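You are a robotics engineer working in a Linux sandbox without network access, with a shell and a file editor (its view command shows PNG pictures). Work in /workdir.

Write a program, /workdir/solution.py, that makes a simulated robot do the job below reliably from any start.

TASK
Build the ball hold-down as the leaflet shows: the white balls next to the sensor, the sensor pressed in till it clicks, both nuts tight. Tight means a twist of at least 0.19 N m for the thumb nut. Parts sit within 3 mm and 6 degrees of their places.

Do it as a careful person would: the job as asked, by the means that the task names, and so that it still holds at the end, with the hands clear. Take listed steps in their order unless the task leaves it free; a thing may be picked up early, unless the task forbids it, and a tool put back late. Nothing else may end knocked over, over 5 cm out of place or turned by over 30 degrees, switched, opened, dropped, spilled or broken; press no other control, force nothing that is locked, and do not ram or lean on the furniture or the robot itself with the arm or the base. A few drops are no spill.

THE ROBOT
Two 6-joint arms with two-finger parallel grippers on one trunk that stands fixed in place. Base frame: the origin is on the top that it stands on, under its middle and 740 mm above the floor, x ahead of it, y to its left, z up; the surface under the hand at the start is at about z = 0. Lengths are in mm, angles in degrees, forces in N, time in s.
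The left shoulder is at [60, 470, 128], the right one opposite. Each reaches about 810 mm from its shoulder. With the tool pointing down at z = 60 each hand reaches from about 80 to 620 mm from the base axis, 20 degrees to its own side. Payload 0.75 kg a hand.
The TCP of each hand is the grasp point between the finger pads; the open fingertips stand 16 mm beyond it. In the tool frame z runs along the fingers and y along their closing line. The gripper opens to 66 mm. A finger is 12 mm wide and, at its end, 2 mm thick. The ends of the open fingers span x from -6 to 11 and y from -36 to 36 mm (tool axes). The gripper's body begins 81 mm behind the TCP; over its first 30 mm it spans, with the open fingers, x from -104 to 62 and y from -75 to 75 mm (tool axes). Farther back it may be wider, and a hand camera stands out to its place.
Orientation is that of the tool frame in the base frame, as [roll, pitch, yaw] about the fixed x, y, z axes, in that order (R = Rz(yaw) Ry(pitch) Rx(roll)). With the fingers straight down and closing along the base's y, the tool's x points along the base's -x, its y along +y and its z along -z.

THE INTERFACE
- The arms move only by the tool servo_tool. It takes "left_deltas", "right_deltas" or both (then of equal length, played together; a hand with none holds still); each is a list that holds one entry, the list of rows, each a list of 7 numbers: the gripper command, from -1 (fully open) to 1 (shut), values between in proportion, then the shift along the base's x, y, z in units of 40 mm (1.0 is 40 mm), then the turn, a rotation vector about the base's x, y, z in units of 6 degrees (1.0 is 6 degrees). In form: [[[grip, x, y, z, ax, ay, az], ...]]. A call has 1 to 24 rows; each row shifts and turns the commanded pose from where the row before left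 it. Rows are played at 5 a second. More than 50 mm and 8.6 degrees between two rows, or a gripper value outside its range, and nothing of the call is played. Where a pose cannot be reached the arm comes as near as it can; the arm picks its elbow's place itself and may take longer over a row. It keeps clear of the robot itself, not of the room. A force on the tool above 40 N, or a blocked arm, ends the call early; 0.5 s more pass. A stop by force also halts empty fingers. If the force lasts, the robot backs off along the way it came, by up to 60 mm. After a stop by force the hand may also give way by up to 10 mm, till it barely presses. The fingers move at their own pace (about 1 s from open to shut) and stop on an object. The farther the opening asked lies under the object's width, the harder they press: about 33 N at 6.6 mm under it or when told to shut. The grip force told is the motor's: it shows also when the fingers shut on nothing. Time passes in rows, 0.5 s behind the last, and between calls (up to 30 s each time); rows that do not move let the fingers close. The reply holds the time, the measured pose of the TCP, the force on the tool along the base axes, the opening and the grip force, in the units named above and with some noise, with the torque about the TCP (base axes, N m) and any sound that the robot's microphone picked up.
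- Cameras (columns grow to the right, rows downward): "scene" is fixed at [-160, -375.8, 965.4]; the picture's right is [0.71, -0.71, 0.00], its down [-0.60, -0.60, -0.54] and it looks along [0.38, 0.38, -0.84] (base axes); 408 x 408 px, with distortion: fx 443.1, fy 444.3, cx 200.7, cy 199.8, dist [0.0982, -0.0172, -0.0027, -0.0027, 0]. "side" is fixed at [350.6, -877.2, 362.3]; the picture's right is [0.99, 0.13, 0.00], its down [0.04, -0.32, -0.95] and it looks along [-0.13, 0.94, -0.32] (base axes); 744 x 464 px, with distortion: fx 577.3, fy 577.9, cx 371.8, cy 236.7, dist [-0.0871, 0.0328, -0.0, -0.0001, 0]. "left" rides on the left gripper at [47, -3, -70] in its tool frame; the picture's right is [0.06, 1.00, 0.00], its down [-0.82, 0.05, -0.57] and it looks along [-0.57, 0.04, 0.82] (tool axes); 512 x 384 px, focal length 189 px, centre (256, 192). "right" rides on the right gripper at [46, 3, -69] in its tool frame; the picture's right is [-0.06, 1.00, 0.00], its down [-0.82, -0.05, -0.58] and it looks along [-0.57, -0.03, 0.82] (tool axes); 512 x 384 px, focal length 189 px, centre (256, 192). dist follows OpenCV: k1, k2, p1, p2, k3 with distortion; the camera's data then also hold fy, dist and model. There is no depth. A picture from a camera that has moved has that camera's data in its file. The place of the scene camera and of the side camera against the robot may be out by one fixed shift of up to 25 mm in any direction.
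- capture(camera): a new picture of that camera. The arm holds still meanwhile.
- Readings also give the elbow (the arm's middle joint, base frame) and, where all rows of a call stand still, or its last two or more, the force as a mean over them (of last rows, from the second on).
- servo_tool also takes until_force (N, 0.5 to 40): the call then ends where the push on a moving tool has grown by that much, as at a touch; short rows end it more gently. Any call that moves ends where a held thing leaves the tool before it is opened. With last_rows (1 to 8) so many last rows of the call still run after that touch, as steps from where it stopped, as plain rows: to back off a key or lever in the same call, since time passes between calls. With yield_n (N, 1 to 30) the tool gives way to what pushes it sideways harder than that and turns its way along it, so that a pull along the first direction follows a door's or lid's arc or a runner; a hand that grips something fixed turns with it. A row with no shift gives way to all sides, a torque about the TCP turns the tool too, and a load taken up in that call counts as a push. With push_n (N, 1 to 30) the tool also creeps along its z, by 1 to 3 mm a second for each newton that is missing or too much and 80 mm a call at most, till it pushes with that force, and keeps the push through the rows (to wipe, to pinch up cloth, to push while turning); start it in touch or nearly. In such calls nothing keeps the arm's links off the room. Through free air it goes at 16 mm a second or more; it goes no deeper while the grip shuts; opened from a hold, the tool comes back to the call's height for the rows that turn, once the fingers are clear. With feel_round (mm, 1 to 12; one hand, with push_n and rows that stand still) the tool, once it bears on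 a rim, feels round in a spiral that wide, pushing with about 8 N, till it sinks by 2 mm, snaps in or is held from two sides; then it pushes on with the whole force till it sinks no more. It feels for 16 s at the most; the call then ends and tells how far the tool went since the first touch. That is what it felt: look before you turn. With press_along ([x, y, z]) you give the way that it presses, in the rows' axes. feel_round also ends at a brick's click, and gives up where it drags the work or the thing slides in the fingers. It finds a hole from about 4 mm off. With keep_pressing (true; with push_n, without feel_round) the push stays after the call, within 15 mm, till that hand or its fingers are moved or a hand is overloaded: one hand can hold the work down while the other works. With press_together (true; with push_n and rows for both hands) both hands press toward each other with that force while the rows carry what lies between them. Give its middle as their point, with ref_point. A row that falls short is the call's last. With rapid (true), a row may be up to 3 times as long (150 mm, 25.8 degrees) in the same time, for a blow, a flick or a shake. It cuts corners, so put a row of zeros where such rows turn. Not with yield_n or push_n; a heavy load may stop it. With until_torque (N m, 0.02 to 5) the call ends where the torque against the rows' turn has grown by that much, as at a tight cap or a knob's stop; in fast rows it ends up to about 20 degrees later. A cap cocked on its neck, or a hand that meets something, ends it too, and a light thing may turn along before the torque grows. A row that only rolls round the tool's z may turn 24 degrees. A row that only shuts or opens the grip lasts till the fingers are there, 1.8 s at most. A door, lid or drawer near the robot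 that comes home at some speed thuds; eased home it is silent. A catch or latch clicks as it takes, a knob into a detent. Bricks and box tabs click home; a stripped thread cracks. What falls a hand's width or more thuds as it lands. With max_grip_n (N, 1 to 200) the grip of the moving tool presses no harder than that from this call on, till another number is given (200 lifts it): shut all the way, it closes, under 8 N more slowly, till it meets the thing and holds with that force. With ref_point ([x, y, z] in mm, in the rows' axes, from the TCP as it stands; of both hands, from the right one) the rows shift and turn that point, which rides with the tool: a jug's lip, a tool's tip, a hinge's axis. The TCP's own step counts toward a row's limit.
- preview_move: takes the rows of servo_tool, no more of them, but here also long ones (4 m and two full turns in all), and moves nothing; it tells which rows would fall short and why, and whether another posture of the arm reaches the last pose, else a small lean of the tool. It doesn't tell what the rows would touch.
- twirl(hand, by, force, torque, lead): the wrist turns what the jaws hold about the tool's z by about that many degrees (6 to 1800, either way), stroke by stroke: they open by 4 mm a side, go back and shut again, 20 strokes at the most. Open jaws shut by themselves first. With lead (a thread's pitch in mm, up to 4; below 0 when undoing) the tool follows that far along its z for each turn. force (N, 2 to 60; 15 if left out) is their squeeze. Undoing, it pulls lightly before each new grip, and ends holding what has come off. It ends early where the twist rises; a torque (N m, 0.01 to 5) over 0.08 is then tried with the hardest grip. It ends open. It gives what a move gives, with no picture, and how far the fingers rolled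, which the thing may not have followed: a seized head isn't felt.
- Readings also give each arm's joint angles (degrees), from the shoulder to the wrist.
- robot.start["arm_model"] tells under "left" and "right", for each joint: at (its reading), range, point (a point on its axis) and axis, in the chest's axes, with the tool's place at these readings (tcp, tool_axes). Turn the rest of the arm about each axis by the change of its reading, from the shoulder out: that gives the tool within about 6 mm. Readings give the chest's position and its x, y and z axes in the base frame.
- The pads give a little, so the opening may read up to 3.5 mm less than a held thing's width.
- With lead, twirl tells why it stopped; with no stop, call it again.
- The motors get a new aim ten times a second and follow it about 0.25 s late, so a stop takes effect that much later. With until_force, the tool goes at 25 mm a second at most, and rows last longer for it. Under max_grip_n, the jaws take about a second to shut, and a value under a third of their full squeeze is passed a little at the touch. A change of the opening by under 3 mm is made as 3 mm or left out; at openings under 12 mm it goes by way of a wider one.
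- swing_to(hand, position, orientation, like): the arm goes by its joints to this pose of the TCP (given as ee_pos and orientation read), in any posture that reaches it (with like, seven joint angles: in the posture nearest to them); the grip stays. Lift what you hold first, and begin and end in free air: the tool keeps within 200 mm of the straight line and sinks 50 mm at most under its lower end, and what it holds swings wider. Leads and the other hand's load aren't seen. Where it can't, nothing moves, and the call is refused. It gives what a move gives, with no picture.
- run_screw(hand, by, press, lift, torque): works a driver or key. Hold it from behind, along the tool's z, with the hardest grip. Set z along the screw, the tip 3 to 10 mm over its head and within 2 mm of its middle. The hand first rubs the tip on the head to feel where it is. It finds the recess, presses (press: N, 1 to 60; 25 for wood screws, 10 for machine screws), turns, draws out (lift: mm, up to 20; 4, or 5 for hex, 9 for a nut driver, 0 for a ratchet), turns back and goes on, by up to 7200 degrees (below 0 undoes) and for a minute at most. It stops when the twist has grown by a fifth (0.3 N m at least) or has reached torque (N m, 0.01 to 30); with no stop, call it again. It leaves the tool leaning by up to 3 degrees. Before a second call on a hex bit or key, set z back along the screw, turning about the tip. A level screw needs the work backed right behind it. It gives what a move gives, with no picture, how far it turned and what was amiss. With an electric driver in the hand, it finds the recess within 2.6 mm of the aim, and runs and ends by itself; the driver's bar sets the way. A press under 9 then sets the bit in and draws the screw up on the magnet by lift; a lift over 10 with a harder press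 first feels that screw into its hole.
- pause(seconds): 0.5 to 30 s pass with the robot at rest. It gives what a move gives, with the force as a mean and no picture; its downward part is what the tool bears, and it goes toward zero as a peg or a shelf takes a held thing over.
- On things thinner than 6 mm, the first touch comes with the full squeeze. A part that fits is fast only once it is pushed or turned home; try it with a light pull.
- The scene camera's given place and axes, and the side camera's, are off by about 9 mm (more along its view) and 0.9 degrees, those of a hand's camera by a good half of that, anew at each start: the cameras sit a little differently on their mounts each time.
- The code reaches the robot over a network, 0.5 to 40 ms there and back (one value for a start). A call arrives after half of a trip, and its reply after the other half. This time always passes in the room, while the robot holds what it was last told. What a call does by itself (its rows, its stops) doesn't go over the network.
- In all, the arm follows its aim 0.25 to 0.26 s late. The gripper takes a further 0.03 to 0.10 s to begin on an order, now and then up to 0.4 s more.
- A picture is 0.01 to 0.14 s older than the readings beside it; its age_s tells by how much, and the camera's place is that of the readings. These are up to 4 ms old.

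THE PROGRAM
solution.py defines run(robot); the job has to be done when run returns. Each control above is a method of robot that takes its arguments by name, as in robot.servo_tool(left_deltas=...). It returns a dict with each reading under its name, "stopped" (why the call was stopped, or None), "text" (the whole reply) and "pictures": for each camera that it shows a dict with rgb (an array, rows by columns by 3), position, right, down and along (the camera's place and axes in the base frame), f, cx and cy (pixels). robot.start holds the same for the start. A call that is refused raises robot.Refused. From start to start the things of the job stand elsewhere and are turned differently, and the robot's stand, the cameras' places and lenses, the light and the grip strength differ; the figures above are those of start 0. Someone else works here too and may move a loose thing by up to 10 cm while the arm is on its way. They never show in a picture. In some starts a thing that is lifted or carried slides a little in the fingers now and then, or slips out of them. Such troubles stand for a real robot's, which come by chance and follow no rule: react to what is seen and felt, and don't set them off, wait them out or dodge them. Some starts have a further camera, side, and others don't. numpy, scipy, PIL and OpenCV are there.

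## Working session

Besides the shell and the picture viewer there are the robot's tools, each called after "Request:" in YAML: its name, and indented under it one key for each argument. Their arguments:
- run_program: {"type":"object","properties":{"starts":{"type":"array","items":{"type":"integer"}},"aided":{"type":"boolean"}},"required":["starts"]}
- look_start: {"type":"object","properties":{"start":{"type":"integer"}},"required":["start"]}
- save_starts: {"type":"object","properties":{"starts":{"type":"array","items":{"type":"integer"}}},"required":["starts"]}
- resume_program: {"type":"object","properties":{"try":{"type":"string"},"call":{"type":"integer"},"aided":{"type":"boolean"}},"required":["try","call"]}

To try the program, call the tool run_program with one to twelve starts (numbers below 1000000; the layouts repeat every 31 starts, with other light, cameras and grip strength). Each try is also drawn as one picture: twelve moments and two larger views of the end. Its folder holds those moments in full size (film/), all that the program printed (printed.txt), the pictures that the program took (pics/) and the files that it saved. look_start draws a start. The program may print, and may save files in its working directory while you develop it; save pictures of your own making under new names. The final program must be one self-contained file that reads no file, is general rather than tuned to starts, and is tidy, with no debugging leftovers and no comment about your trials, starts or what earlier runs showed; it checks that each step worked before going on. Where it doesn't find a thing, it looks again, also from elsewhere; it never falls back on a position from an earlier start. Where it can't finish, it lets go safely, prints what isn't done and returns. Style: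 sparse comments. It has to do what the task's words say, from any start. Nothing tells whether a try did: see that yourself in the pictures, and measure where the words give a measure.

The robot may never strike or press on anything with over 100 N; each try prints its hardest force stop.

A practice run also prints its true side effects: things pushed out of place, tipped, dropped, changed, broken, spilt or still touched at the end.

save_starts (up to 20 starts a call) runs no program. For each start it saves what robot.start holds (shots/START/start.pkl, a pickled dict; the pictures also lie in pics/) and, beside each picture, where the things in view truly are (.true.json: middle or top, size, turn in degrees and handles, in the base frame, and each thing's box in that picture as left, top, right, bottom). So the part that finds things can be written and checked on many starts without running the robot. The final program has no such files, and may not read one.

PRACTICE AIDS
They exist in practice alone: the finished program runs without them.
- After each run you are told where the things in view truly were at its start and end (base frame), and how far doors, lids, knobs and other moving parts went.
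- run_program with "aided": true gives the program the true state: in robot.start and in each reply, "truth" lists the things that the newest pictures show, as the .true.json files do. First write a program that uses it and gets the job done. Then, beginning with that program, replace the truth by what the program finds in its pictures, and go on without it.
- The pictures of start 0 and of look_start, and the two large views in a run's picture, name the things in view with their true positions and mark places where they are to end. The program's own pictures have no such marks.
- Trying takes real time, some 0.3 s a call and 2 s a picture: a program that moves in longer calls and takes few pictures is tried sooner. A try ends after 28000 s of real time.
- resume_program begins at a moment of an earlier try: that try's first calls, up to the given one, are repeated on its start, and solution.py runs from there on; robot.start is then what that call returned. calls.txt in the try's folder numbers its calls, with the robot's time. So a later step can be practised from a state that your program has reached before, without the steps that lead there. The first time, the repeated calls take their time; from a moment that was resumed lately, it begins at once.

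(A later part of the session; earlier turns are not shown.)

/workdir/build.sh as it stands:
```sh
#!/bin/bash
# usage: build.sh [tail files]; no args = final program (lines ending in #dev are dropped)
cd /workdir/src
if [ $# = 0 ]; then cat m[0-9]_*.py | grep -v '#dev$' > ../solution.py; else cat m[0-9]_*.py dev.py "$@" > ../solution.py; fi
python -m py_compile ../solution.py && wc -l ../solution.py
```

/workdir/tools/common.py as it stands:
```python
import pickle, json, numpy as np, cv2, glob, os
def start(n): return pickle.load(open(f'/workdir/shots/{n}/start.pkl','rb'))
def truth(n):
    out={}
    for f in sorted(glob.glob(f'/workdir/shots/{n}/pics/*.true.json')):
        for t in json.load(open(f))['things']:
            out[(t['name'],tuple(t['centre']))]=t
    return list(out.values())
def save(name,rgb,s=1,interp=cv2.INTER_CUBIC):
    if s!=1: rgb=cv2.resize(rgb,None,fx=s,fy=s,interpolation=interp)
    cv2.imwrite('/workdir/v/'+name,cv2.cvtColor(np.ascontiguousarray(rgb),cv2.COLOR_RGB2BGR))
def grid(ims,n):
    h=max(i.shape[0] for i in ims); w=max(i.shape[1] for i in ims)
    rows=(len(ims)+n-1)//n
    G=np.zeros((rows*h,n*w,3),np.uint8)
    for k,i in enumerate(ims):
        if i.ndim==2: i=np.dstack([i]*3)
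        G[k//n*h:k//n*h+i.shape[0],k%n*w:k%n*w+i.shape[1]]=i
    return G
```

```bash
cd /workdir; cat src/m4_plan.py src/m5_setup.py src/dev.py
```

```text
# ---------------------------------------------------------------- keeping clear

LEAFLET_HALF_WIDTH, LEAFLET_SLOPE = 225., .3


def gripper_cloud(opening):
    points = []
    for depth in (0, 6, 13, 22, 32, 44, 58, 76):
        for y in np.linspace(opening / 2, opening / 2 + 2.5 + .5 * depth, 2 if depth < 30 else 4):
            for x in np.linspace(-4 - .17 * depth, 9 + .2 * depth, 2 if depth < 13 else 3):
                points += [[x, y, FINGERTIP - depth], [x, -y, FINGERTIP - depth]]
    camera = lattice([40, 62], [-22, 0, 22], [-80, -62])
    body = lattice(np.linspace(-104, 62, 7), np.linspace(-75, 75, 7), [-81])
    back = lattice(np.linspace(-120, 62, 6), [-70, -25, 25, 70], [-120, -155])
    back = back[(abs(back[:, 1]) > 50) | (back[:, 0] < -100) | (back[:, 0] > 50)]
    return np.vstack([points, camera, body, back, ring(45, -215, 8)])


def post_distance(X, xy, radius, top):
    return np.hypot(np.maximum(norm(X[..., :2] - xy[:2]) - radius, 0), np.maximum(X[..., 2] - top, 0))


def block_distance(X, frame, half_length, half_width, top):
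    flat = np.maximum(abs(frame.local(X)[..., :2]) - [half_length, half_width], 0)
    return np.hypot(norm(flat), np.maximum(X[..., 2] - top, 0))


def trunk_distance(X):
    lean = np.clip(X[..., 2] - 130, 0, None) * .3
    pole = np.hypot(X[..., 0] + lean, X[..., 1]) - 24
    posts = (0, 53, 46), (0, 42, 112), (470, 80, 150), (-470, 80, 150)
    return np.min([pole] + [post_distance(X, np.array([60 * (y != 0), y]), r, top) for y, r, top in posts], axis=0)


def leaflet_distance(X, leaflet):
    x, y, z = np.moveaxis(leaflet.local(X), -1, 0)
    gaps = np.stack([(LEAFLET_SLOPE * z - x) * .95, abs(y) - LEAFLET_HALF_WIDTH, z - 380], -1)
    return np.where((gaps > 0).any(-1), norm(np.maximum(gaps, 0)), gaps.max(-1))


class Room:
    """What stands on the table, as far as it is known."""

    def __init__(self):
        self.leaflet = Frame(np.array([400., 0., 0.]), 0.)
        self.carrier = None
        self.tray = np.zeros((0, 3))
        self.things = []
        self.fitted = []

    def distance(self, X, ignore=()):
        """The least distance from each set of points (the last axis but one) to anything."""
        flat = X.reshape(-1, 3)
        d = np.minimum(trunk_distance(flat), leaflet_distance(flat, self.leaflet))
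        low = flat[:, 2] < 110
        near = flat[low]
        if len(near):
            gaps = [d[low]] + [near[:, 2]] * ("table" not in ignore)
            posts = [post for thing in self.things if thing not in ignore for post in thing.posts()]
            if self.carrier and "plate" not in ignore:
                gaps.append(block_distance(near, self.carrier, 106, 53, PLATE_TOP))
                gaps.append(block_distance(near, Frame(self.carrier.world(SOCKET), self.carrier.yaw), 19, 17, PLATE_TOP))
            if self.carrier and "studs" not in ignore:
                posts += [(stud, r, top) for stud in self.carrier.world(STUDS) for r, top in ((8, 39), (3, STUD_TOP))]
            if "fitted" not in ignore:
                posts += [post for thing in self.fitted for post in thing.placed(self.carrier).posts()]
            if len(self.tray) and "tray" not in ignore:
                aside = cKDTree(self.tray[:, :2]).query(near[:, :2], distance_upper_bound=60)[0]
                gaps.append(np.hypot(np.maximum(aside - 4, 0), np.maximum(near[:, 2] - TRAY_TOP, 0)))
            lower, upper = near.min(0)[:2] - 60, near.max(0)[:2] + 60
            gaps += [post_distance(near, *post) for post in posts if ((post[0][:2] > lower) & (post[0][:2] < upper)).all()]
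            d[low] = np.min(gaps, axis=0)
        return d.reshape(X.shape[:-1]).min(-1)

    def clearance(self, arm, q, cloud, ignore=()):
        """How near the arm comes to anything. What is ignored is so only for the fingertips."""
        p, R = arm.fk(q)
        X = p[..., None, :] + cloud @ flip(R)
        wrist = p - arm.hand * R[..., 2]
        elbow = arm.shoulder + arm.upper * (turn(2, q[..., 0]) @ turn(1, q[..., 1] + arm.crank))[..., 2]
        forearm = wrist[..., None, :] + np.linspace(0, .6, 5)[:, None] * (elbow - wrist)[..., None, :]
        tips = cloud[:, 2] > -30
        return np.minimum(np.minimum(self.distance(X[..., tips, :], ignore), self.distance(X[..., ~tips, :]) - 3),
                          self.distance(forearm) - 40)

    def route(self, arm, goal, cloud, margin=22.):
        """A path through the joints' space that lifts or draws in as much as it needs to."""
        t = np.linspace(0, 1, 33)[:, None]
        ends = self.clearance(arm, np.array([arm.q, goal]), cloud)
        wanted = np.minimum(margin, np.minimum(ends[0] - 2 + 100 * t[:, 0], ends[1] - 2 + 100 * (1 - t[:, 0])))
        best = -np.inf, None
        for shoulder, elbow in ((0, 0), (-5, 0), (-10, 0), (-18, 5), (-25, 25), (-32, 15), (-40, 45), (-15, -10)):
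            bump = np.clip(np.minimum(t, 1 - t) * 4, 0, 1)
            progress = np.clip((t - .12) / .76, 0, 1) if shoulder else t
            lift = np.array([0, shoulder, elbow, 0, -(shoulder + elbow) / 2, 0]) * DEG
            path = arm.meant + progress * (goal - arm.meant) + np.sin(bump * np.pi / 2) * lift
            span = np.sort([arm.q, goal], axis=0)
            path = np.clip(path, np.minimum(arm.limits[:, 0] + arm.offset, span[0]),
                           np.maximum(arm.limits[:, 1] + arm.offset, span[1]))
            shortfall = (self.clearance(arm, path, cloud) - wanted).min()
            if shortfall > best[0]:
                best = shortfall, path
            if shortfall >= 0:
                break
        if best[0] < 6 - margin:
            raise Trouble("no clear way for the %s arm" % arm.name)
        return best[1]

    def open_table(self, view):
        """A test for the places where this view can show loose parts."""
        def usable(X):
            C, local = self.leaflet.local(view.C), self.leaflet.local(X)
            ahead, behind = LEAFLET_SLOPE * C[2] - C[0], local[..., 0] - LEAFLET_SLOPE * local[..., 2] + 8
            share = ahead / np.maximum(ahead + behind, 1)
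            screened = (behind > 0) & (abs(C[1] + share * (local[..., 1] - C[1])) < LEAFLET_HALF_WIDTH)
            covered = np.zeros(X.shape[:-1], bool)
            for z in (0, PLATE_TOP):
                x, y, _ = np.moveaxis(self.carrier.local(view.C + (X - view.C) * (view.C[2] - z) / (view.C[2] - X[..., 2:])), -1, 0)
                covered |= ((abs(x) < 112) & (abs(y) < 59)) | ((abs(x - 128) < 23) & (abs(y) < 23))
            bases = np.min([norm(X[..., :2] - [60, y]) - 75 for y in (-470, 470)] + [norm(X[..., :2]) - 58], axis=0)
            on_table = (X[..., 0] > -110) & (X[..., 0] < 680) & (abs(X[..., 1]) < 640)
            return on_table & ~screened & ~covered & (bases > 0)
        return usable

    def follow_carrier(self, view, held=None, reach=25.):
        """The carrier as this picture shows it, or None if it is not within reach of where it was."""
        seen = locate_carrier(view, self.carrier, self.fitted, held)
        if not seen:
            rough = spot_plate(view)[1]
            if rough and norm(rough.origin - self.carrier.origin) < reach:
                seen = locate_carrier(view, rough.facing(self.carrier.yaw), self.fitted, held)
        if seen:
            self.carrier = Frame(at(seen.p, PLATE_TOP), seen.yaw)
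        return seen

    def forget(self, thing):
        self.things = [other for other in self.things if other is not thing]

    def update(self, view):
        """Brings the loose parts in line with a picture."""
        usable = self.open_table(view)
        found, tray = detect(view, usable)

        def plain(X):
            return view.sees(X) & (view.slant(X) < 1.1) & usable(X)

        def apart(a, b):
            return norm(view.ground(view.project(b.p), a.p[2]) - a.p) if a.kind == b.kind else np.inf

        self.tray = np.vstack([self.tray[~plain(self.tray)], tray[plain(tray)]])
        for known in list(self.things):
            match = min(found, key=lambda thing: apart(known, thing), default=None)
            if match and apart(known, match) < 18:
                found.remove(match)
                known.trust = min(known.trust + 1, 3)
                if match.seen_from < 1.3 * known.seen_from or apart(known, match) > 8:
                    known.p, known.R, known.seen_from = match.p, match.R, match.seen_from
            elif plain(known.p + ring(20)).all():
                known.trust -= 1
                if known.trust <= 0:
                    self.things.remove(known)
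        self.things += found

# ---------------------------------------------------------------- getting to know the place

SEARCH_SPOTS = lattice([80, 240, 400, 560], np.linspace(-475, 475, 6), [0])


class Bench:
    """The two arms and what they have seen."""

    def __init__(self, robot):
        self.arms = [Arm(robot, "left"), Arm(robot, "right")]
        self.room = Room()
        self.busy = None

    def home(self, arm):
        p = np.array([270., 450 * arm.side, 260.])
        return arm.ik(p, attitude(-arm.side * np.pi / 2))

    def travel(self, arm, goal, load=None):
        if self.busy not in (None, arm):
            self.travel(self.busy, self.home(self.busy))
        self.busy = arm
        cloud = gripper_cloud(arm.opening)
        cloud = cloud if load is None else np.vstack([cloud, load])
        for _ in range(3):
            if arm.follow(arm.paced(self.room.route(arm, goal, cloud))):
                return
            if load is not None:
                break
        raise Trouble("the %s arm was stopped on its way" % arm.name)

    def lift(self, arm, height):
        p, R = arm.pose()
        for share in (1., .6, .3):
            if arm.allowed(arm.ik(p + share * height * UP, R)):
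                return arm.line(p + share * height * UP, R)

    def look_from(self, arm, q):
        self.travel(arm, q)
        return arm.capture()

    def survey(self, arm, x):
        views = []
        for y in (450, 310, 170, 40):
            q = arm.ik(np.array([x, y * arm.side, 260.]), attitude(-arm.side * np.pi / 2))
            if arm.allowed(q):
                views.append(self.look_from(arm, q))
        return views

    def viewpoints(self, arm, target, distances):
        """Joint angles with which the hand's camera has the target in plain view."""
        yaw, tilt, side, distance = lattice(np.arange(-90, 91, 30), [-15, 5, 25], [-18, 0, 18], distances).T
        R = attitude(arm.bearing(target) + yaw * DEG, tilt * DEG, side * DEG)
        offset = arm.mount[0] + distance[:, None] * [-.12, 0, 1]
        q = arm.ik(target - np.einsum("nij,nj->ni", R, offset), R)
        q = q[arm.allowed(q)]
        return q[self.room.clearance(arm, q, gripper_cloud(OPEN)) > 45] if len(q) else q

    def varied_views(self, arm, target, count):
        q, chosen = self.viewpoints(arm, target, [200, 290]), []
        while len(chosen) < min(count, len(q)):
            spread = norm((q[:, None] - np.array(chosen or [q.mean(0)])) * [1, 2, 1.5, 1.5, 1.5, .6])
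            chosen.append(q[spread.min(1).argmax()])
        return [self.look_from(arm, q) for q in sorted(chosen, key=lambda q: q[5] * arm.side)]

    def overlook(self, target, distance, roll=0.):
        """A picture of the target from as straight above as may be; failing that, from where the hand is."""
        choices = []
        for arm in self.arms:
            for q in self.viewpoints(arm, target, [distance]):
                tilt = np.arccos(-arm.fk(q)[1][2, 2])
                choices.append((tilt + .15 * abs(q[5] - roll) + .25 * (arm is not self.busy), arm, q))
        if not choices:
            return self.busy.capture()
        _, arm, q = min(choices, key=lambda choice: choice[0])
        arm.opening = OPEN
        return self.look_from(arm, q)

    def find_carrier_again(self):
        """Gives a picture of the carrier from above."""
        for distance, roll in ((200., 0.), (280., 1.), (280., -1.)):
            view = self.overlook(self.room.carrier.origin, distance, roll)
            if self.room.follow_carrier(view, reach=160.):
                return view
        raise Trouble("the carrier is not in sight")

    def get_bearings(self, x):
        """Looks over the table and calibrates both arms on the carrier. Gives the pictures, if they agree."""
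        left, right = self.arms
        self.travel(left, self.home(left))
        views = self.survey(right, x) + self.survey(left, x)
        score, carrier = max(map(spot_plate, views), key=lambda found: found[0])
        if score < .1:
            return None
        self.room.carrier = carrier
        foot = max(self.room.leaflet.origin[0], carrier.world(rectangle(106, 53))[:, 0].max() + 20)
        self.room.leaflet = Frame(np.array([foot, 0., 0.]))
        for arm in self.arms:
            views += self.varied_views(arm, carrier.origin, 7)
        frames = [spot_plate(view)[1] for view in views]
        sightings = [frame and plate_sighting(view, frame.facing(carrier.yaw)) for view, frame in zip(views, frames)]
        sightings = [sighting for sighting in sightings if sighting]
        if min(sum(sighting[0].arm is arm for sighting in sightings) for arm in self.arms) < 3:
            return None
        corrections, self.room.carrier, misfit = calibrate(self.arms, sightings, carrier)
        log("cal", len(misfit), np.percentile(misfit, [50, 85, 100]))  #dev
        if np.percentile(misfit, 85) > 3:
            return None
        for arm, correction in zip(self.arms, corrections):
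            arm.recalibrate(correction)
        return views

    def set_up(self):
        views = self.get_bearings(270.) or self.get_bearings(230.) or self.get_bearings(290.)
        if not views:
            raise Trouble("the carrier is not seen well enough")
        for view in views:
            view.place()
        self.room.carrier = toward_bracket(self.room.carrier, views)
        self.room.leaflet = spot_leaflet(views, self.room.carrier) or self.room.leaflet
        for view in views:
            self.room.update(view)

# ================================================================ dev harness
import pickle as _pk, time as _time, traceback as _tb
np.set_printoptions(suppress=True, linewidth=200, precision=1)
def _pack(r):
    r = dict(r); r.pop('text', None) if len(r.get('text', '')) < 0 else None
    r['pictures'] = {k: {**p, 'rgb': cv2.imencode('.png', p['rgb'])[1]} for k, p in (r.get('pictures') or {}).items()}
    return r
class Proxy:
    def __init__(s, robot):
        global mark; mark = s.mark
        s._r = robot; s.start = robot.start; s.Refused = robot.Refused; s.log = [('start', {}, _pack(robot.start))]; s.n = globals().get("CALL0", 0); s.truth = robot.start.get('truth')
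    def __getattr__(s, name):
        if name.startswith('_'): raise AttributeError(name)
        def call(**k):
            r = getattr(s._r, name)(**k); s.n += 1; s.log.append((name, k, _pack(r)))
            if r.get('truth'): s.truth = r['truth']
            return r
        return call
    def mark(s, tag, **k): s.log.append(('mark', dict(tag=tag, n=s.n, **k), {}))
    def save(s): _pk.dump(s.log, open('log.pkl', 'wb'))
def dump_state(b):
    th = lambda t: dict(vars(t)); fr = lambda f: (f.origin, f.yaw)
    return _pk.loads(_pk.dumps(dict(arms=[{k: v for k, v in vars(a).items() if k not in ('robot', 'reply')} for a in b.arms], busy=b.busy and b.busy.name, held=b.held and th(b.held),
        leaflet=fr(b.room.leaflet), carrier=fr(b.room.carrier), tray=b.room.tray, things=[th(t) for t in b.room.things], fitted=[th(t) for t in b.room.fitted])))
def load_state(robot, s):
    b = Job.__new__(Job); b.arms = []; b.room = Room()
    for d in s['arms']:
        a = Arm.__new__(Arm); vars(a).update(d); a.robot = robot; b.arms.append(a)
    b.busy = {a.name: a for a in b.arms}.get(s['busy']); b.held = s['held'] and Thing(**s['held'])
    b.room.leaflet = Frame(*s['leaflet']); b.room.carrier = Frame(*s['carrier']); b.room.tray = s['tray']
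    b.room.things = [Thing(**t) for t in s['things']]; b.room.fitted = [Thing(**t) for t in s['fitted']]
    return b
def short(r): return {k: (np.round(v, 2).tolist() if not isinstance(v, (str, type(None))) else v) for k, v in r.items() if k not in ('pictures', 'truth', 'text') and not any(w in k for w in ('joint', 'elbow', 'chest', 'ee_pos', 'orient'))}
def said(r): return ' | '.join(l for l in r['text'].split('\n') if not l.startswith(('left_', 'right_', 'chest', 'clock')))[:400]
def tr(robot, *names): print('  truth', [(t['name'], t['centre'], t['yaw'], t['tilt']) for t in robot.truth or [] if any(n in t['name'] for n in names)])
def log(*a): print(' ', ROBOT.n, *a)
def truths(name): return ' '.join('[%d %d %d y%d t%d]' % (*t['centre'], t['yaw'], t['tilt']) for t in ROBOT.truth or [] if name in t['name'])
_run = run
def run(robot):
    global ROBOT, Job
    ROBOT = Proxy(robot)
    if 'STATE' in globals():
        job = load_state(ROBOT, STATE); job.sensor_clicked = True; rest = job.steps()[FIRST_STEP:]; job.steps = lambda: rest; Job = lambda robot: job
    try: _run(ROBOT)
    except Exception: _tb.print_exc()
    finally: ROBOT.save()
```

```bash
cd /workdir; cat src/m6_handle.py
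```

```text
# ---------------------------------------------------------------- picking up and putting down

YAWS = np.arange(-180, 180, 10) * DEG
BOTH_WAYS = np.array([0, np.pi])
HOVER = 50.
TIPS_BELOW = {"cup": 5.5, "steel": 6., "white": 6., "nut": 3., "sensor": 7., "cover": 8.}


@dataclass
class Goal:
    """Where a part's origin is to go, and the yaws that it may have there."""
    p: np.ndarray
    ignore: tuple
    yaws: np.ndarray = None
    tilts: tuple = (0, 10, 20, 30, -12)
    lying: bool = False
    place: np.ndarray = None
    hover: float = HOVER


@dataclass
class Plan:
    cost: float
    arm: Arm = None
    thing: Thing = None
    goal: Goal = None
    seat: np.ndarray = None
    pick: np.ndarray = None
    places: np.ndarray = None


def seat_for(kind, tilt):
    """Where in the tool's frame a part's origin is gripped."""
    lean = np.sin(tilt)
    x = 0. if kind == "nut" and not tilt else 3 + 4 * lean
    return np.array([x, 0, FINGERTIP - (TIPS_BELOW[kind] - (5.5 - 4 * abs(lean)) * abs(lean)) / np.cos(tilt)])


def fan(yaws, tilts):
    return attitude(*lattice(np.atleast_1d(yaws), np.atleast_1d(tilts)).T)


def styles(thing, goal):
    """Ways to carry a part to a goal: its seat in the hand, the attitudes for picking, those for placing."""
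    kind = thing.kind
    if kind in BALLS:
        tilts = np.array([0, 15, 30, 42, -15]) * DEG
        yield seat_for(kind, 0.), fan(YAWS[::2], tilts), fan(YAWS[::2], tilts)
    elif thing.upright:
        for tilt in np.array(goal.tilts) * DEG:
            picks = thing.yaw + BOTH_WAYS if kind == "cover" else YAWS
            yield seat_for(kind, tilt), fan(picks, tilt), fan(YAWS if goal.yaws is None else goal.yaws, tilt)
    elif goal.lying:
        for way, tilt in lattice(BOTH_WAYS, np.array([0, 20, -20]) * DEG):
            yield seat_for(kind, tilt), fan(thing.yaw + way, tilt), fan(goal.yaws + way, tilt)
    else:
        for way, tilt in [(0, t * DEG) for t in (40, 45, 50, 55)] + [(np.pi, -t * DEG) for t in (45, 40, 35)]:
            yield seat_for(kind, 0.), fan(thing.yaw + way, tilt), fan(YAWS, tilt - np.sign(tilt) * np.pi / 2)


class Hands(Bench):
    """Carries parts about. held is the part in the busy arm's hand, with its pose in the tool's frame."""
    held = plan = None

    def stance(self, arm, p, attitudes, seat, opening, ignore, hover=HOVER):
        """The cost and the attitude of the best way to have the seat at p."""
        heights = np.array([0, 12, hover])[:, None, None] * UP
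        q = arm.ik(p - attitudes @ seat + heights, np.broadcast_to(attitudes, (3,) + attitudes.shape))
        possible = arm.allowed(q).all(0)
        if not possible.any():
            return np.inf, None
        q, attitudes = q[:, possible], attitudes[possible]
        clear = self.room.clearance(arm, q, gripper_cloud(opening), ignore).min(0)
        tilt = np.arccos(np.clip(-attitudes[:, 2, 2], -1, 1)) / DEG
        stretch = np.maximum(25 - (q[-1, :, 2] - arm.crank) / DEG, 0)
        cost = .15 * tilt + 30 / np.maximum(clear, .1) + .25 * stretch + 2 * abs(q[0, :, 3]) + .6 * abs(q[0, :, 5]) ** 2
        cost[clear < 1] = np.inf
        return cost.min(), attitudes[cost.argmin()]

    def pick_stance(self, arm, thing, attitudes, seat):
        ignore = (thing, "table", "tray") if thing.kind in BALLS and thing.p[2] > 18 else (thing, "table")
        return self.stance(arm, thing.p, attitudes, seat, WIDTH[thing.kind] + 13, ignore)

    def place_stance(self, arm, kind, goal, attitudes, seat):
        return self.stance(arm, goal.p, attitudes, seat, WIDTH[kind] + 7, goal.ignore, goal.hover)

    def best_plan(self, things, goals, arms=None):
        best, known = Plan(np.inf), {}
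        for arm, thing in product(arms or self.arms, things):
            for i, goal in enumerate(goals):
                for j, (seat, picks, places) in enumerate(styles(thing, goal)):
                    key = arm, i, j, thing.upright, thing.kind == "cover" and thing
                    if key not in known:
                        known[key] = self.place_stance(arm, thing.kind, goal, places, seat)[0]
                    cost = known[key] + 2 * (arm is not self.busy) + 3 * (thing.trust < 2)
                    if cost < best.cost:
                        key = arm, thing, j
                        if key not in known:
                            known[key] = self.pick_stance(arm, thing, picks, seat)
                        if cost + known[key][0] < best.cost:
                            best = Plan(cost + known[key][0], arm, thing, goal, seat, known[key][1], places)
        return best

    def check_hold(self):
        if not self.busy.holds(self.held.kind):
            raise Trouble("the %s is not in the hand" % NAMES[self.held.kind])

    def inspect_hold(self, view):
        """Measures how the part sits between the fingers."""
        p, R = view.tool
        held = Thing(self.held.kind, p + R @ self.held.p, R @ self.held.R)
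        thing, fit = fit_thing(view, held, lambda x: (held.p + R @ x[:3], exp_rot(R @ x[3:]) @ held.R),
                               [2.5, 1, 1.5, .004, .08, .01], (10, 6, 3, 2, 1.5))
        mark("hand", x=fit.x, support=fit.support, held=vars(self.held))  #dev
        if fit.support > .5:
            self.held = Thing(held.kind, (thing.p - p) @ R, R.T @ thing.R)
        if held.kind not in BALLS and thing.R[2, 2] < np.cos(18 * DEG):
            raise Trouble("the %s has turned between the fingers" % NAMES[held.kind])
        if held.kind == "nut" and self.held.p[2] > FINGERTIP + 1:
            raise Trouble("the nut hangs by its edge")

    def righted(self, R):
        """The attitude near R in which the held part stands straight."""
        return exp_rot(R[:, 1] * (np.cross((R @ self.held.R)[:, 2], UP) @ R[:, 1])) @ R

    def pick(self, plan):
        """Looks at the part from above, then takes it."""
        arm, thing, R, name = plan.arm, plan.thing, plan.pick, NAMES[plan.thing.kind]
        arm.opening = OPEN
        expected = thing.p, thing.yaw
        view = self.look_from(arm, arm.ik(thing.p - R @ plan.seat + HOVER * UP, R))
        self.room.update(view)
        close, fit = fit_standing(view, thing, (8, 5, 3, 2, 1.5), 5 if thing.kind in BALLS else 2.5)
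        if fit.support < .5 or not looks_like(view, close) or norm((close.p - expected[0])[:2]) > 14:
            if norm(thing.p - expected[0]) < 5:
                self.room.forget(thing)
            raise Trouble("the %s is not where it was seen" % name)
        if thing.kind == "cover" or not thing.upright:
            R = turn(2, wrap(close.yaw - expected[1])) @ R
        if not np.isfinite(self.pick_stance(arm, thing, R[None], plan.seat)[0]):
            raise Trouble("there is no room to grip the %s" % name)
        p = close.p - R @ plan.seat
        arm.opening = WIDTH[thing.kind] + 13
        arm.reach(p + (thing.posts()[0][2] - thing.p[2] + 12) * UP, R, 3.)
        self.room.forget(thing)
        if not arm.reach(p, R, 1.8):
            raise Trouble("the fingers did not get down to the %s" % name)
        there, axes = arm.pose()
        arm.grip(0.)
        if not arm.holds(thing.kind):
            arm.grip(WIDTH[thing.kind] + 13)
            raise Trouble("the fingers missed the %s" % name)
        self.held, self.plan = Thing(thing.kind, (close.p - there) @ axes * [1, 0, 1], axes.T @ close.R), plan
        arm.line(p + HOVER * UP, R)
        self.check_hold()

    def carry(self, plan):
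        """Brings the held part over its goal, and gives the tool's attitude for it."""
        arm, held = plan.arm, self.held
        cost, R = self.place_stance(arm, held.kind, plan.goal, plan.places, held.p)
        if not np.isfinite(cost):
            raise Trouble("there is no room to put the %s down" % NAMES[held.kind])
        self.travel(arm, arm.ik(plan.goal.p - R @ held.p + plan.goal.hover * UP, R), held.world(BULK[held.kind]))
        self.check_hold()
        return R

    def let_go(self, spare=7., lift=HOVER):
        self.busy.grip(max(self.busy.width, WIDTH[self.held.kind]) + spare)
        self.held = None
        self.lift(self.busy, lift)

    def set_down(self, plan):
        arm, R = plan.arm, self.carry(plan)
        if not plan.goal.lying and self.held.kind not in BALLS:
            R = self.righted(R)
        p = plan.goal.p - R @ self.held.p
        arm.reach(p + 9 * UP, R, 3.)
        arm.line(p - 4 * UP, R, 5., touching=True)
        thing = Thing(self.held.kind, plan.goal.p, R @ self.held.R, trust=2)
        thing.R = turn(2, thing.yaw) @ (LYING if plan.goal.lying else np.eye(3))
        self.let_go(14.)
        self.room.things.append(thing)

    def empty_hand(self):
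        """Raises the busy hand, and stands what it still holds on a free spot of the table."""
        arm, plan = self.busy, self.plan
        self.lift(arm, max(0., 100 - arm.pose()[0][2]))
        if self.held:
            arm.grip(0.)
        if self.held and arm.holds(self.held.kind):
            kind = self.held.kind
            for spot in self.free_spots(kind, arm.pose()[0]):
                goal = Goal(at(spot, 13.) if plan.goal.lying else spot, ("table",), lying=plan.goal.lying)
                if np.isfinite(self.place_stance(arm, kind, goal, plan.places, self.held.p)[0]):
                    return self.set_down(replace(plan, goal=goal))
            raise Trouble("there is no free spot for the %s" % NAMES[kind])
        self.held = None
        arm.grip(OPEN)

    def free_spots(self, kind, near, ignore=None):
        """Places with room for a part, the roomiest and nearest first."""
        X = lattice(np.arange(110, 471, 30), np.arange(-420, 421, 30), [HEIGHT[kind]])
        room = self.room.distance(X[:, None] * [1, 1, 0] + 8 * UP, (ignore, "table"))
        wanted = 120 if kind == "cover" else 42
        cost = norm(X - near) / 60 + 300 / np.maximum(room - wanted + 12, 1)
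        return X[room > wanted][np.argsort(cost[room > wanted])]

    def staging(self, thing, goals):
        """A plan that puts a part down where, or turned so that, it can be taken to one of the goals."""
        best = Plan(np.inf)
        spots = self.free_spots(thing.kind, (thing.p + 2 * goals[0].p) / 3 if thing.upright else thing.p, thing)
        for count, spot in enumerate(spots[:60]):
            for yaw in YAWS[18::3] if thing.kind == "cover" else [0.]:
                first = self.best_plan([thing], [Goal(spot, ("table",), yaw + BOTH_WAYS if thing.kind == "cover" else None)])
                if first.cost < best.cost:
                    first.cost += self.best_plan([Thing(thing.kind, spot, turn(2, yaw), trust=2)], goals).cost
                    best = min(best, first, key=lambda plan: plan.cost)
            if best.arm and count >= 5:
                break
        if not best.arm and not thing.upright:
            for spot in spots[:8]:
                yaws = self.arms[int(spot[1] < 0)].bearing(spot) + np.array([-115, 115]) * DEG
                plan = self.best_plan([thing], [Goal(at(spot, 13), ("table",), yaws, lying=True)])
                best = min(best, plan, key=lambda plan: plan.cost)
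        return best

    def fetch(self, kind, goals):
        """Ends with a part of this kind in a hand that can take it to one of the goals. Gives that plan."""
        for _ in range(4):
            things = [thing for thing in self.room.things if thing.kind == kind]
            if not things:
                raise Trouble("no %s is in sight" % NAMES[kind])
            plan = self.best_plan([thing for thing in things if thing.upright], goals)
            if plan.arm:
                self.pick(plan)
                return plan
            plan = min((self.staging(thing, goals) for thing in things), key=lambda plan: plan.cost)
            if not plan.arm:
                break
            log("relay", kind, plan.arm.name, plan.thing.p, plan.goal.p, plan.goal.lying)  #dev
            self.pick(plan)
            self.set_down(plan)
        raise Trouble("the %s cannot be brought to its place" % NAMES[kind])
```

```bash
cd /workdir; cat src/m7_job.py; cat tools/load.py
```

```text
# ---------------------------------------------------------------- building the parts in

PLACES = {"cup": HOLES + 5 * UP, "steel": HOLES[:4] - 3 * UP, "white": HOLES[4:] - 3 * UP,
          "sensor": [SOCKET + 10 * UP], "cover": [29 * UP], "nut": STUDS + 32 * UP}
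BALL_DROP = 22.
STUD_MOUTH = 36.5


class Fitter(Hands):
    """Takes the held part from above its place into it."""

    def take_aim(self, plan, R, height):
        """Looks at the carrier and the held part from just above the goal. Gives the carrier as seen."""
        for lift in (height, height + 45):
            plan.arm.reach(self.room.carrier.world(plan.goal.place) - R @ self.held.p + lift * UP, R, 4.)
            view = plan.arm.capture()
            self.check_hold()
            carrier = self.room.follow_carrier(view, self.held)
            if carrier:
                self.inspect_hold(view)
                return carrier
        raise Trouble("the carrier is not where it was")

    def tip_in(self, arm, R, foot, mouth, depth):
        """Tips the held part so that one edge of its foot dips into a hole, slides it to the wall and rights it."""
        high = np.cross(R[:, 1], UP)
        high *= np.sign(high @ (mouth - arm.shoulder))
        tipped = exp_rot(np.cross(high, UP) * 8 * DEG) @ R
        start = mouth + 2.5 * high
        arm.reach(start + 6 * UP - tipped @ foot, tipped, 2.5)
        arm.aim(foot, start, 1.)
        path = [arm.meant]
        for p, axes, pace in ((start - 3 * UP, tipped, 3.), (mouth - 2.5 * high - 6 * UP, tipped, 3.),
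                              (mouth - 9 * UP, R, 4.), (mouth - (depth + 2) * UP, R, 4.)):
            path += list(arm.paced(arm.straight(path[-1], p - axes @ foot, axes), pace))
        arm.follow(path[1:], touching=True)
        log("in", arm.point(foot) - mouth)  #dev
        return (mouth - arm.point(foot))[2] > .5 * depth

    def work_down(self, arm, R, foot, mouth, depth, circles=0):
        """Lowers the held part from the mouth by about depth. Where it is held up, it circles under a light push."""
        arm.reach(mouth + 3.5 * UP - R @ foot, R, 1.5)
        arm.aim(foot, mouth, .6)
        sunk, stalls = (mouth - arm.point(foot))[2], 0
        p, R = arm.fk(arm.meant)
        mouth_meant = p + R @ foot + sunk * UP
        trail = [arm.point(foot) - mouth]  #dev
        while sunk < depth - 2.5 and stalls < circles + 2:
            level = mouth_meant - min(max(sunk, -1) + (7 if stalls == 1 else 5), depth + 4) * UP
            path = list(arm.paced(arm.straight(arm.meant, level - R @ foot, R), 3.))
            for a in np.arange(1, 17) * np.pi / 8 if stalls > 1 else []:
                radius = 1.6 * stalls * min(1, a, 6.4 - a)
                turned = turn(2, .4 * DEG * radius * np.sin(2 * a)) @ R
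                path.append(arm.ik(level + radius * turn(2, a)[:, 0] - turned @ foot, turned))
            arm.follow(path, touching=True)
            self.check_hold()
            before, sunk = max(sunk, -1), (mouth - arm.point(foot))[2]
            stalls = stalls + 1 if sunk < before + 1.5 else 0
            trail.append(arm.point(foot) - mouth)  #dev
        log("down", self.held.kind, *np.array(trail) @ R * [1, 1, -1])  #dev
        return sunk >= depth - 4.5

    def fit_cup(self, plan, R):
        for _ in range(4):
            mouth = self.take_aim(plan, R, 26.).world(at(plan.goal.place, 0))
            if self.tip_in(plan.arm, self.righted(R), self.held.world([0, 0, -17]), mouth, 12.):
                return self.let_go()
        raise Trouble("the cup does not go in")

    def fit_ball(self, plan, R):
        over = self.take_aim(plan, R, BALL_DROP + 16).world(plan.goal.place + BALL_DROP * UP)
        plan.arm.reach(over - R @ self.held.p, R, 2.)
        plan.arm.aim(self.held.p, over, 1.5)
        self.check_hold()
        self.let_go()

    def fit_sensor(self, plan, R):
        arm = plan.arm
        arm.clicked = False
        for _ in range(5):
            mouth = self.take_aim(plan, R, 28.).world(SOCKET)
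            if self.work_down(arm, self.righted(R), self.held.world([0, 0, -28]), mouth, 14., 2):
                for push in (14, 20, 26, 32):
                    if not arm.clicked:
                        arm.press(push)
                        log("pressed", push, arm.point(self.held.world([0, 0, -28])) - mouth, arm.clicked)  #dev
                self.sensor_clicked = arm.clicked
                return self.let_go(7., plan.goal.hover)
        raise Trouble("the sensor does not go in")

    def fit_cover(self, plan, R):
        for _ in range(5):
            carrier = self.take_aim(plan, R, 32.)
            yaw = Frame(carrier.p, carrier.yaw).facing(Thing("cover", None, R @ self.held.R).yaw).yaw
            R = turn(2, yaw) @ self.held.R.T
            if self.work_down(plan.arm, R, self.held.world([0, 0, -15]), carrier.world(STUD_MOUTH * UP), 20.5, 2):
                return self.let_go(12., plan.goal.hover)
        raise Trouble("the cover does not go onto the studs")

    def fit_nut(self, plan, R):
        for probe in ((0, 0), (0, 0), (1.3, 0), (-1.3, 0), (0, 1.3), (0, -1.3)):
            mouth = self.take_aim(plan, R, 18.).world(at(plan.goal.place, STUD_MOUTH)) + R @ at(probe, 0)
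            if self.work_down(plan.arm, self.righted(R), self.held.world([0, 0, -7]), mouth, 10.5):
                return self.let_go(12., plan.goal.hover)
        raise Trouble("the nut does not go onto the stud")


# ---------------------------------------------------------------- the nuts

NUT_SEAT = np.array([0., 0., 13.])
NUT_OPENING = 36.
SEATED_NUT = 26.
ROLL_FRICTION = .03
TIGHT, TWIST_AIMED_AT = .215, .26


class Screwer(Fitter):
    """Turns a nut down stroke by stroke with the wrist. Twists are in N m."""

    def sweep(self, arm, p):
        """The first and the last roll of the longest stroke that this arm has room for round a nut at p."""
        rolls = np.arange(-150, 151, 10) * DEG
        q = arm.ik(p + NUT_SEAT + np.array([[0.], [24.]]) * UP, np.array([attitude(0.)] * 2))
        poses = np.c_[np.tile(q[0, :5], (len(rolls), 1)), rolls]
        clear = self.room.clearance(arm, poses, gripper_cloud(NUT_OPENING), ("plate", "studs", "fitted")) > 5
        clear &= arm.allowed(poses) & arm.allowed(np.r_[q[1, :5], 0])
        runs = [run for run in np.split(rolls, np.flatnonzero(np.diff(clear)) + 1) if clear[rolls == run[0]]]
        run = max(runs, key=len, default=[0.])
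        return run[0], run[-1]

    def above(self, arm, p, roll):
        return np.r_[arm.ik(p + NUT_SEAT, attitude(0.))[:5], roll]

    def grasp_nut(self, arm, nut):
        """Centres the open fingers on a nut on its stud and shuts them. Gives the nut as seen."""
        for _ in range(3):
            view = arm.capture()
            self.room.follow_carrier(view)
            nut, fit = fit_standing(view, nut, (12, 8, 5, 3, 2, 1.5), 2.5)
            if fit.support < .45:
                raise Trouble("the nut is not seen on its stud")
            p, R = arm.fk(self.above(arm, nut.p, arm.meant[5]))
            error = arm.pose()[0] - p
            if norm(error[:2]) > 3 or abs(error[2]) > 1.7 or arm.pose()[1][2, 2] > -np.cos(1.6 * DEG):
                arm.reach(p, R, 1.7, 12.)
            if norm(error) < 8:
                break
        arm.aim(NUT_SEAT, nut.p)
        arm.grip(0.)
        if not arm.holds("nut"):
            raise Trouble("the fingers miss the nut")
        return nut

    def run_down(self, arm, last):
        """Turns the nut until the stroke ends. Tells whether it met resistance before that."""
        while arm.meant[5] < last - DEG:
            free = arm.roll(min(last, arm.meant[5] + 152 * DEG), 8., holding=True, until_torque=.13)
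            if not free or arm.twist > .13:
                return True
        return False

    def draw_up(self, arm, last):
        """Turns the nut on in small steps, until it is tight or the fingers slip. Gives the twist that it took."""
        twists, best = [0.], 0.
        while arm.meant[5] < last + 6 * DEG and len(twists) < 14 and best < TWIST_AIMED_AT:
            arm.roll(arm.meant[5] + 4 * DEG, holding=True)
            twists.append(arm.twist - ROLL_FRICTION)
            best = max(best, np.mean(twists[-2:]))
            if len(twists) > 3 and np.mean(twists[-2:]) < max(.07, best - .07):
                break
        log("twists", *("%.2f" % t for t in twists[1:]), truths("carrier"))  #dev
        return best

    def screw_down(self, place):
        nut = Thing("nut", self.room.carrier.world(place), np.eye(3))
        sweeps = {arm: self.sweep(arm, at(nut.p, PLATE_TOP + SEATED_NUT)) for arm in self.arms}
        arm = max(self.arms, key=lambda arm: np.ptp(sweeps[arm]) - norm(nut.p - arm.shoulder) / 300)
        first, last = sweeps[arm]
        if last - first < 50 * DEG:
            raise Trouble("there is no room to turn the nut")
        arm.opening = NUT_OPENING
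        self.travel(arm, self.above(arm, nut.p + 24 * UP, first))
        carrier = self.room.follow_carrier(arm.capture())
        nut.p = carrier.world(place) if carrier else nut.p
        turned, tries = 0., 0
        while turned < 20 * np.pi and tries < 5:
            nut = self.grasp_nut(arm, nut)
            place[2] = nut.p[2] - PLATE_TOP
            twist = 0.
            while twist < .1 and self.run_down(arm, last):
                twist = self.draw_up(arm, last)
            log("stroke", arm.name, "%.0f..%.0f z %.1f" % (first / DEG, arm.q[5] / DEG, nut.p[2]), arm.point(NUT_SEAT) - nut.p, truths("carrier"))  #dev
            turned, tries = turned + arm.q[5] - first, tries + (twist >= .1)
            arm.grip(NUT_OPENING)
            if twist >= TIGHT and place[2] < SEATED_NUT + 3:
                return self.lift(arm, HOVER)
            arm.roll(first)
        raise Trouble("the nut does not get tight")


# ---------------------------------------------------------------- the job

class Job(Screwer):
    sensor_clicked = False

    def vacant(self, kind):
        taken = [thing.p for thing in self.room.fitted if thing.kind == kind]
        return [place for place in PLACES[kind] if all(norm((p - place)[:2]) > 1 for p in taken)]

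    def lacking(self, kind):
        return sum(thing.kind == kind for thing in self.room.things) < len(self.vacant(kind))

    def confirm(self, view, kind, place):
        """Counts a part as built in if the picture shows it in its place."""
        part = Thing(kind, np.array(place), np.eye(3))
        self.room.fitted.append(part)
        carrier = self.room.follow_carrier(view)
        if not (carrier and sits_there(view, Thing(kind, carrier.world(place), carrier.R))):
            self.room.fitted.remove(part)
        return part in self.room.fitted

    def take_stock(self, kind, near):
        """Finds the carrier and the parts of this kind again, beginning near a point."""
        self.room.update(self.overlook(at(near, 0), 240.))
        view = self.find_carrier_again()
        for place in self.vacant(kind):
            self.confirm(view, kind, place)
        self.room.update(view)
        for spot in sorted(SEARCH_SPOTS, key=lambda spot: norm(spot - near)):
            if self.lacking(kind):
                self.room.update(self.overlook(spot, 240.))

    def goals(self, kind):
        wishes = {"cup": dict(ignore=("plate",)),
                  "sensor": dict(ignore=("plate",), hover=33., tilts=(0, 10, 20, -12)),
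                  "cover": dict(ignore=("plate", "fitted"), hover=35., yaws=self.room.carrier.yaw + BOTH_WAYS),
                  "nut": dict(ignore=("plate", "studs"), hover=24., tilts=(0,))}.get(kind, dict(ignore=("plate", "fitted")))
        rise = BALL_DROP * UP * (kind in BALLS)
        return [Goal(self.room.carrier.world(place + rise), place=place, **wishes) for place in self.vacant(kind)]

    def fill(self, kind):
        """Builds in all parts of a kind."""
        install = {"cup": self.fit_cup, "sensor": self.fit_sensor, "cover": self.fit_cover,
                   "nut": self.fit_nut}.get(kind, self.fit_ball)
        upset = self.lacking(kind)
        for _ in range(len(PLACES[kind]) + 8):
            try:
                if upset:
                    near = self.busy.pose()[0]
                    self.empty_hand()
                    self.take_stock(kind, near)
                if self.vacant(kind):
                    plan = self.fetch(kind, self.goals(kind))
                    mark("fetched", kind=kind, arm=plan.arm.name, place=plan.goal.place, state=dump_state(self))  #dev
                    install(plan, self.carry(plan))
                    if not self.confirm(plan.arm.capture(), kind, plan.goal.place):
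                        raise Trouble("the %s is not seen in its place" % NAMES[kind])
                if not self.vacant(kind):
                    return
                upset = False
            except Trouble as trouble:
                print(trouble)
                log("  at", self.busy.name, self.busy.pose()[0], self.busy.width, said(self.busy.reply))  #dev
                upset = True
        raise Trouble("gave up on the %s" % NAMES[kind])

    def tighten(self, nut):
        for _ in range(4):
            try:
                return self.screw_down(nut.p)
            except Trouble as trouble:
                print(trouble)
                self.busy.grip(NUT_OPENING)
                self.lift(self.busy, HOVER)
                self.find_carrier_again()
        raise Trouble("gave up on tightening a nut")

    def tighten_nuts(self):
        for nut in [thing for thing in self.room.fitted if thing.kind == "nut"][::-1]:
            self.tighten(nut)

    def steps(self):
        return [("finding the carrier", self.set_up)] + [
            ("the %s" % NAMES[kind] + "s" * (len(PLACES[kind]) > 1), partial(self.fill, kind)) for kind in PLACES] + [
            ("tightening the nuts", self.tighten_nuts)]

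    def stand_clear(self):
        self.empty_hand()
        for arm in sorted(self.arms, key=lambda arm: arm is not self.busy):
            self.travel(arm, self.home(arm))


def run(robot):
    job = Job(robot)
    steps = job.steps()
    try:
        while steps:
            steps[0][1]()
            mark("state", kind=steps[0][0], state=dump_state(job))  #dev
            log(steps[0][0], truths("carrier"))  #dev
            steps.pop(0)
    except (Trouble, robot.Refused) as trouble:
        print(trouble)
    try:
        job.stand_clear()
    except (Trouble, robot.Refused) as trouble:
        print("not done: standing clear,", trouble)
    left = [name for name, _ in steps] + ["the sensor's click"] * (not job.sensor_clicked)
    print("not done: " + ", ".join(left) if left else "done")
from common import *
tile=grid
import time
exec(''.join(open(f).read() for f in sorted(glob.glob('/workdir/src/m[0-9]_*.py'))))
mark=lambda *a,**k:None
dump_state=lambda b:None
np.set_printoptions(suppress=True,linewidth=220,precision=2)
def unpack(r):
    r=dict(r); r['pictures']={k:{**p,'rgb':cv2.imdecode(p['rgb'],1)} for k,p in r.get('pictures',{}).items()}; return r
class R_: pass
def load(d):
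    L=pickle.load(open(f'/workdir/runs/{d}/log.pkl','rb')); r=R_(); r.start=unpack(L[0][2]); r.log=L
    r.arms={h:Arm(r,h) for h in('left','right')}; r.views=[a.view_of(r.start['pictures'][h]) for h,a in r.arms.items()]; r.truth={}; n=0
    for v in r.views: v.moved=np.zeros(6); v.age=0; v.n=0
    for name,k,rep in L:
        if name not in('start','mark'): n+=1
        for t in rep.get('truth') or []: r.truth[(t['name'],tuple(t['centre']))]=t
        if name=='capture':
            if k['camera'] in r.arms:
                a=r.arms[k['camera']]; p=unpack(rep)['pictures'][a.name]; v=a.view_of(p); v.moved=v.reading-(a.q-a.offset); v.age=p['age_s']; v.n=n; v.truth=rep.get('truth'); r.views.append(v)
        elif 'clock' in rep:
            for a in r.arms.values(): a.note(rep)
    r.truth=list(r.truth.values())
    c=[t for t in r.truth if t['name']=='ball carrier']
    if c: c=c[0]; yaw=c['yaw']*DEG; r.carrier=Frame(at(np.array(c['centre'])-19.5*turn(2,yaw)[:,0],26),yaw)
    return r
def runs(p): return sorted((os.path.basename(d) for d in glob.glob(f'/workdir/runs/{p}*')),key=lambda d:(d[:3],int(d.split('start')[1].split('_')[0])))
def calibrated(d):
    f=f'/workdir/v/cal_{d}.pkl'
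    if os.path.exists(f): x,fr=pickle.load(open(f,'rb')); r=load(d); [a.recalibrate(y) for a,y in zip(r.arms.values(),x)]; r.found=Frame(*fr)
    else:
        r=load(d); S=[]
        for v in r.views[:24]:
            sc,fr=spot_plate(v); si=fr and plate_sighting(v,fr.facing(r.carrier.yaw))
            if si: S.append(si)
        r.found,mis=calibrate(list(r.arms.values()),S,r.carrier); print(d,mis.round(1),r.found.origin-r.carrier.origin)
        pickle.dump(([np.r_[a.offset,a.mount[0]-a.drawn_mount[0],log_rot(a.drawn_mount[1].T@a.mount[1])] for a in r.arms.values()],(r.found.origin,r.found.yaw)),open(f,'wb'))
    for v in r.views: v.place()
    return r
def old005():
    L=pickle.load(open('/workdir/runs/005_start0/log.pkl','rb')); r=R_(); r.start=start(0); r.arms={h:Arm(r,h) for h in('left','right')}; V={}; S=[]
    r.carrier=Frame(np.array([332,59.5,26.]),-90*DEG)
    for e in L:
        if e['kind']=='cap' and e['h'] in r.arms:
            a=r.arms[e['h']]; a.note(e['r']); v=V[e['n']]=a.view_of(e['pictures'][e['h']]); sc,fr=spot_plate(v); si=fr and plate_sighting(v,fr.facing(r.carrier.yaw))
            if si: S.append(si)
    r.found,mis=calibrate(list(r.arms.values()),S,r.carrier)
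    for v in V.values(): v.place()
    r.V=V; return r
def overlay(v,outl,c,half=45,s=4,img=None):
    u=v.project(c); x0,y0=int(u[0])-half,int(u[1])-half
    im=v.rgb if img is None else np.dstack([np.clip(img,0,255).astype(np.uint8)]*3)
    im=cv2.warpAffine(im,np.array([[s,0,-x0*s],[0,s,-y0*s]],float),(2*half*s,2*half*s),flags=cv2.INTER_CUBIC); im=np.clip(im*1.25,0,255).astype(np.uint8)
    for o in outl:
        a,b,t,n=hull_walk(o)
        for p in ((o[a]*(1-t)+o[b]*t)-[x0,y0])*s: cv2.circle(im,(int(round(p[0])),int(round(p[1]))),1,(255,0,0),-1)
    return im
def loaded(d):
    """a run with its calibration as the program had it"""
    r=load(d); s=[k['state'] for n,k,_ in r.log if n=='mark' and k['tag']=='state'][0]
    for a,x in zip(r.arms.values(),s['arms']): a.q=a.q-a.offset+x['offset']; a.offset=x['offset']; a.mount=x['mount']
    for v in r.views: v.place()
    r.state=s; r.found=Frame(*s['carrier']); r.V={v.n:v for v in r.views}; return r
def label(im,t): im=np.ascontiguousarray(im).copy(); cv2.putText(im,str(t),(3,14),0,.5,(255,255,0)); return im
def pics(d,crop=None,s=1,gain=1.3,last=None,cols=4,name='a.png'):
    L=pickle.load(open(f'/workdir/runs/{d}/log.pkl','rb')); n=0; ims=[]
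    for nm,k,rep in L:
        if nm not in('start','mark'): n+=1
        if nm=='capture':
            im=list(unpack(rep)['pictures'].values())[0]['rgb']
            if crop: im=im[crop[1]:crop[3],crop[0]:crop[2]]
            ims.append((n,cv2.resize(np.clip(im*gain,0,255).astype(np.uint8),None,fx=s,fy=s,interpolation=cv2.INTER_CUBIC)))
    if last is not None: ims=[x for x in ims if x[0] in last] if isinstance(last,(list,tuple,range)) else ims[-last:]
    save(name,tile([label(i,n) for n,i in ims],cols))
exec(open('/workdir/src/dev.py').read()); log=lambda *a:None; np.set_printoptions(suppress=True,linewidth=220,precision=2)
def state_of(d,i=-1): return [k['state'] for n,k,_ in pickle.load(open(f'/workdir/runs/{d}/log.pkl','rb')) if n=='mark' and 'state' in k][i]
def resumed(d,s=None,n0=None):
    """bench in state s (default: the first in the run); views of the run by call number; marks"""
    L=pickle.load(open(f'/workdir/runs/{d}/log.pkl','rb')); b=load_state(None,s or state_of(d,0)); b.V={}; b.marks=[]; b.replies={}; n=n0 or 0
    for nm,k,rep in L:
        if nm=='mark': b.marks.append(k); continue
        if nm=='start': continue
        n+=1; b.replies[n]=(nm,k,rep)
        if nm=='capture':
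            for a in b.arms:
                if a.name==k['camera']: b.V[n]=a.view_of(unpack(rep)['pictures'][a.name]); b.V[n].truth=rep.get('truth')
        elif 'clock' in rep:
            for a in b.arms: a.note(rep)
    return b
```

```bash
cd /workdir; sed -i '1d' src/m7_job.py src/m6_handle.py; head -3 src/m7_job.py; ./build.sh x0.py
```

```text
# ---------------------------------------------------------------- building the parts in

1733 ../solution.py
```

Request:
run_program:
  starts: [29]
  aided: true

```text
start 29: the program ran to its end; ended at 514 s after 330 calls; force stops 0; side effects: none; picture: runs/032_start29/film.png
truly, at the start (base frame, mm): ball carrier middle [298.0, 12.0, 31.0], turned -69.0 degrees; ball cup middle [94.0, 75.0, 11.0], turned -105.0 degrees; ball cup middle [117.0, -96.0, 11.0], turned 33.0 degrees; ball cup middle [236.0, 200.0, 11.0], turned -109.0 degrees; ball cup middle [212.0, 424.0, 11.0], turned -54.0 degrees; ball cup middle [540.0, 135.0, 11.0], turned -130.0 degrees; ball cup middle [447.0, 110.0, 11.0], turned -42.0 degrees; steel ball middle [290.0, -270.0, 22.0], turned -90.0 degrees; steel ball middle [178.0, -158.0, 13.0], turned 85.0 degrees; steel ball middle [296.0, -334.0, 25.0], turned 148.0 degrees; steel ball middle [126.0, -256.0, 13.0], turned -11.0 degrees; nylon ball middle [422.0, -111.0, 13.0], turned -97.0 degrees; nylon ball middle [174.0, -232.0, 13.0], turned -177.0 degrees; ball cover middle [390.0, 271.0, 14.0], turned -87.0 degrees; thumb nut middle [394.0, -208.0, 7.0], turned 150.0 degrees; thumb nut middle [433.0, -334.0, 7.0], turned -120.0 degrees
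truly, at the end (base frame, mm): ball carrier middle [297.0, 11.0, 31.0], turned -70.0 degrees; ball cup middle [334.0, -12.0, 25.0], turned -86.0 degrees; ball cup middle [265.0, 19.0, 25.0], turned -35.0 degrees; ball cup middle [316.0, 39.0, 25.0], turned -122.0 degrees; ball cup middle [246.0, 70.0, 25.0], turned -102.0 degrees; ball cup middle [283.0, -31.0, 25.0], turned 130.0 degrees; ball cup middle [297.0, 89.0, 25.0], turned 128.0 degrees; steel ball middle [316.0, 39.0, 23.0], turned -120.0 degrees; steel ball middle [265.0, 19.0, 23.0], turned 88.0 degrees; steel ball middle [297.0, 89.0, 23.0], turned -132.0 degrees; steel ball middle [246.0, 70.0, 23.0], turned 17.0 degrees; nylon ball middle [283.0, -31.0, 23.0], turned -156.0 degrees; nylon ball middle [334.0, -12.0, 23.0], turned -118.0 degrees; ball cover middle [390.0, 271.0, 14.0], turned -87.0 degrees; thumb nut middle [394.0, -208.0, 7.0], turned 150.0 degrees; thumb nut middle [433.0, -334.0, 7.0], turned -120.0 degrees
  48 cal 21 [1.9 2.4 2.7]
  48 finding the carrier [298 12 31 y-69 t0]
the fingers missed the cup
  54   at right [115.8 -94.2  24.6] 52.5 right joints allow a turn about the tool's z of: [150.0, -190.0]
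  79 in [-0.1  0.1 -8. ]
  96 in [  0.7   0.3 -11.6]
  114 in [  0.7  -0.5 -10.4]
  129 in [  0.7  -0.1 -10.5]
  144 in [ 0.3 -0.7 -8.8]
  162 in [ 0.8  0.1 -8.8]
  165 the cups [298 12 31 y-69 t0]
the steel ball is not where it was seen
  213   at right [ 303.5 -338.3   72.6] 65.9 right joints allow a turn about the tool's z of: [80.0, -260.0]
  232 the steel balls [298 12 31 y-69 t0]
  259 the white balls [298 12 31 y-69 t0]
  259 relay sensor right [ 345.1 -361.9   13. ] [ 140. -240.   13.] True
  270 relay sensor right [ 140. -240.   13.] [ 140. -180.   28.] False
  303 down sensor [ 1.3 -0.3  2.3] [ 2.5  2.2 -2.9] [ 1.4  2.  -3.6] [ 0.7  1.6 -3.9] [ 2.4  0.7 -3.8] [ 2.7  0.2 -4. ]
  316 down sensor [-1.1  0.9  3.8] [-0.3  1.6 -1.6] [-0.3  1.6 -1.7] [-0.5  1.4 -1.7] [ 0.7  1.  -8.1] [  1.4   1.  -14. ]
  317 pressed 14 [ -0.9   0.1 -17.6] False
  318 pressed 20 [ -0.7   0.2 -17.7] False
  319 pressed 26 [ -0.6   0.4 -17.7] False
32 is not a number from 1 to 30
not done: the sensor, the cover, the nuts, tightening the nuts, the sensor's click
```

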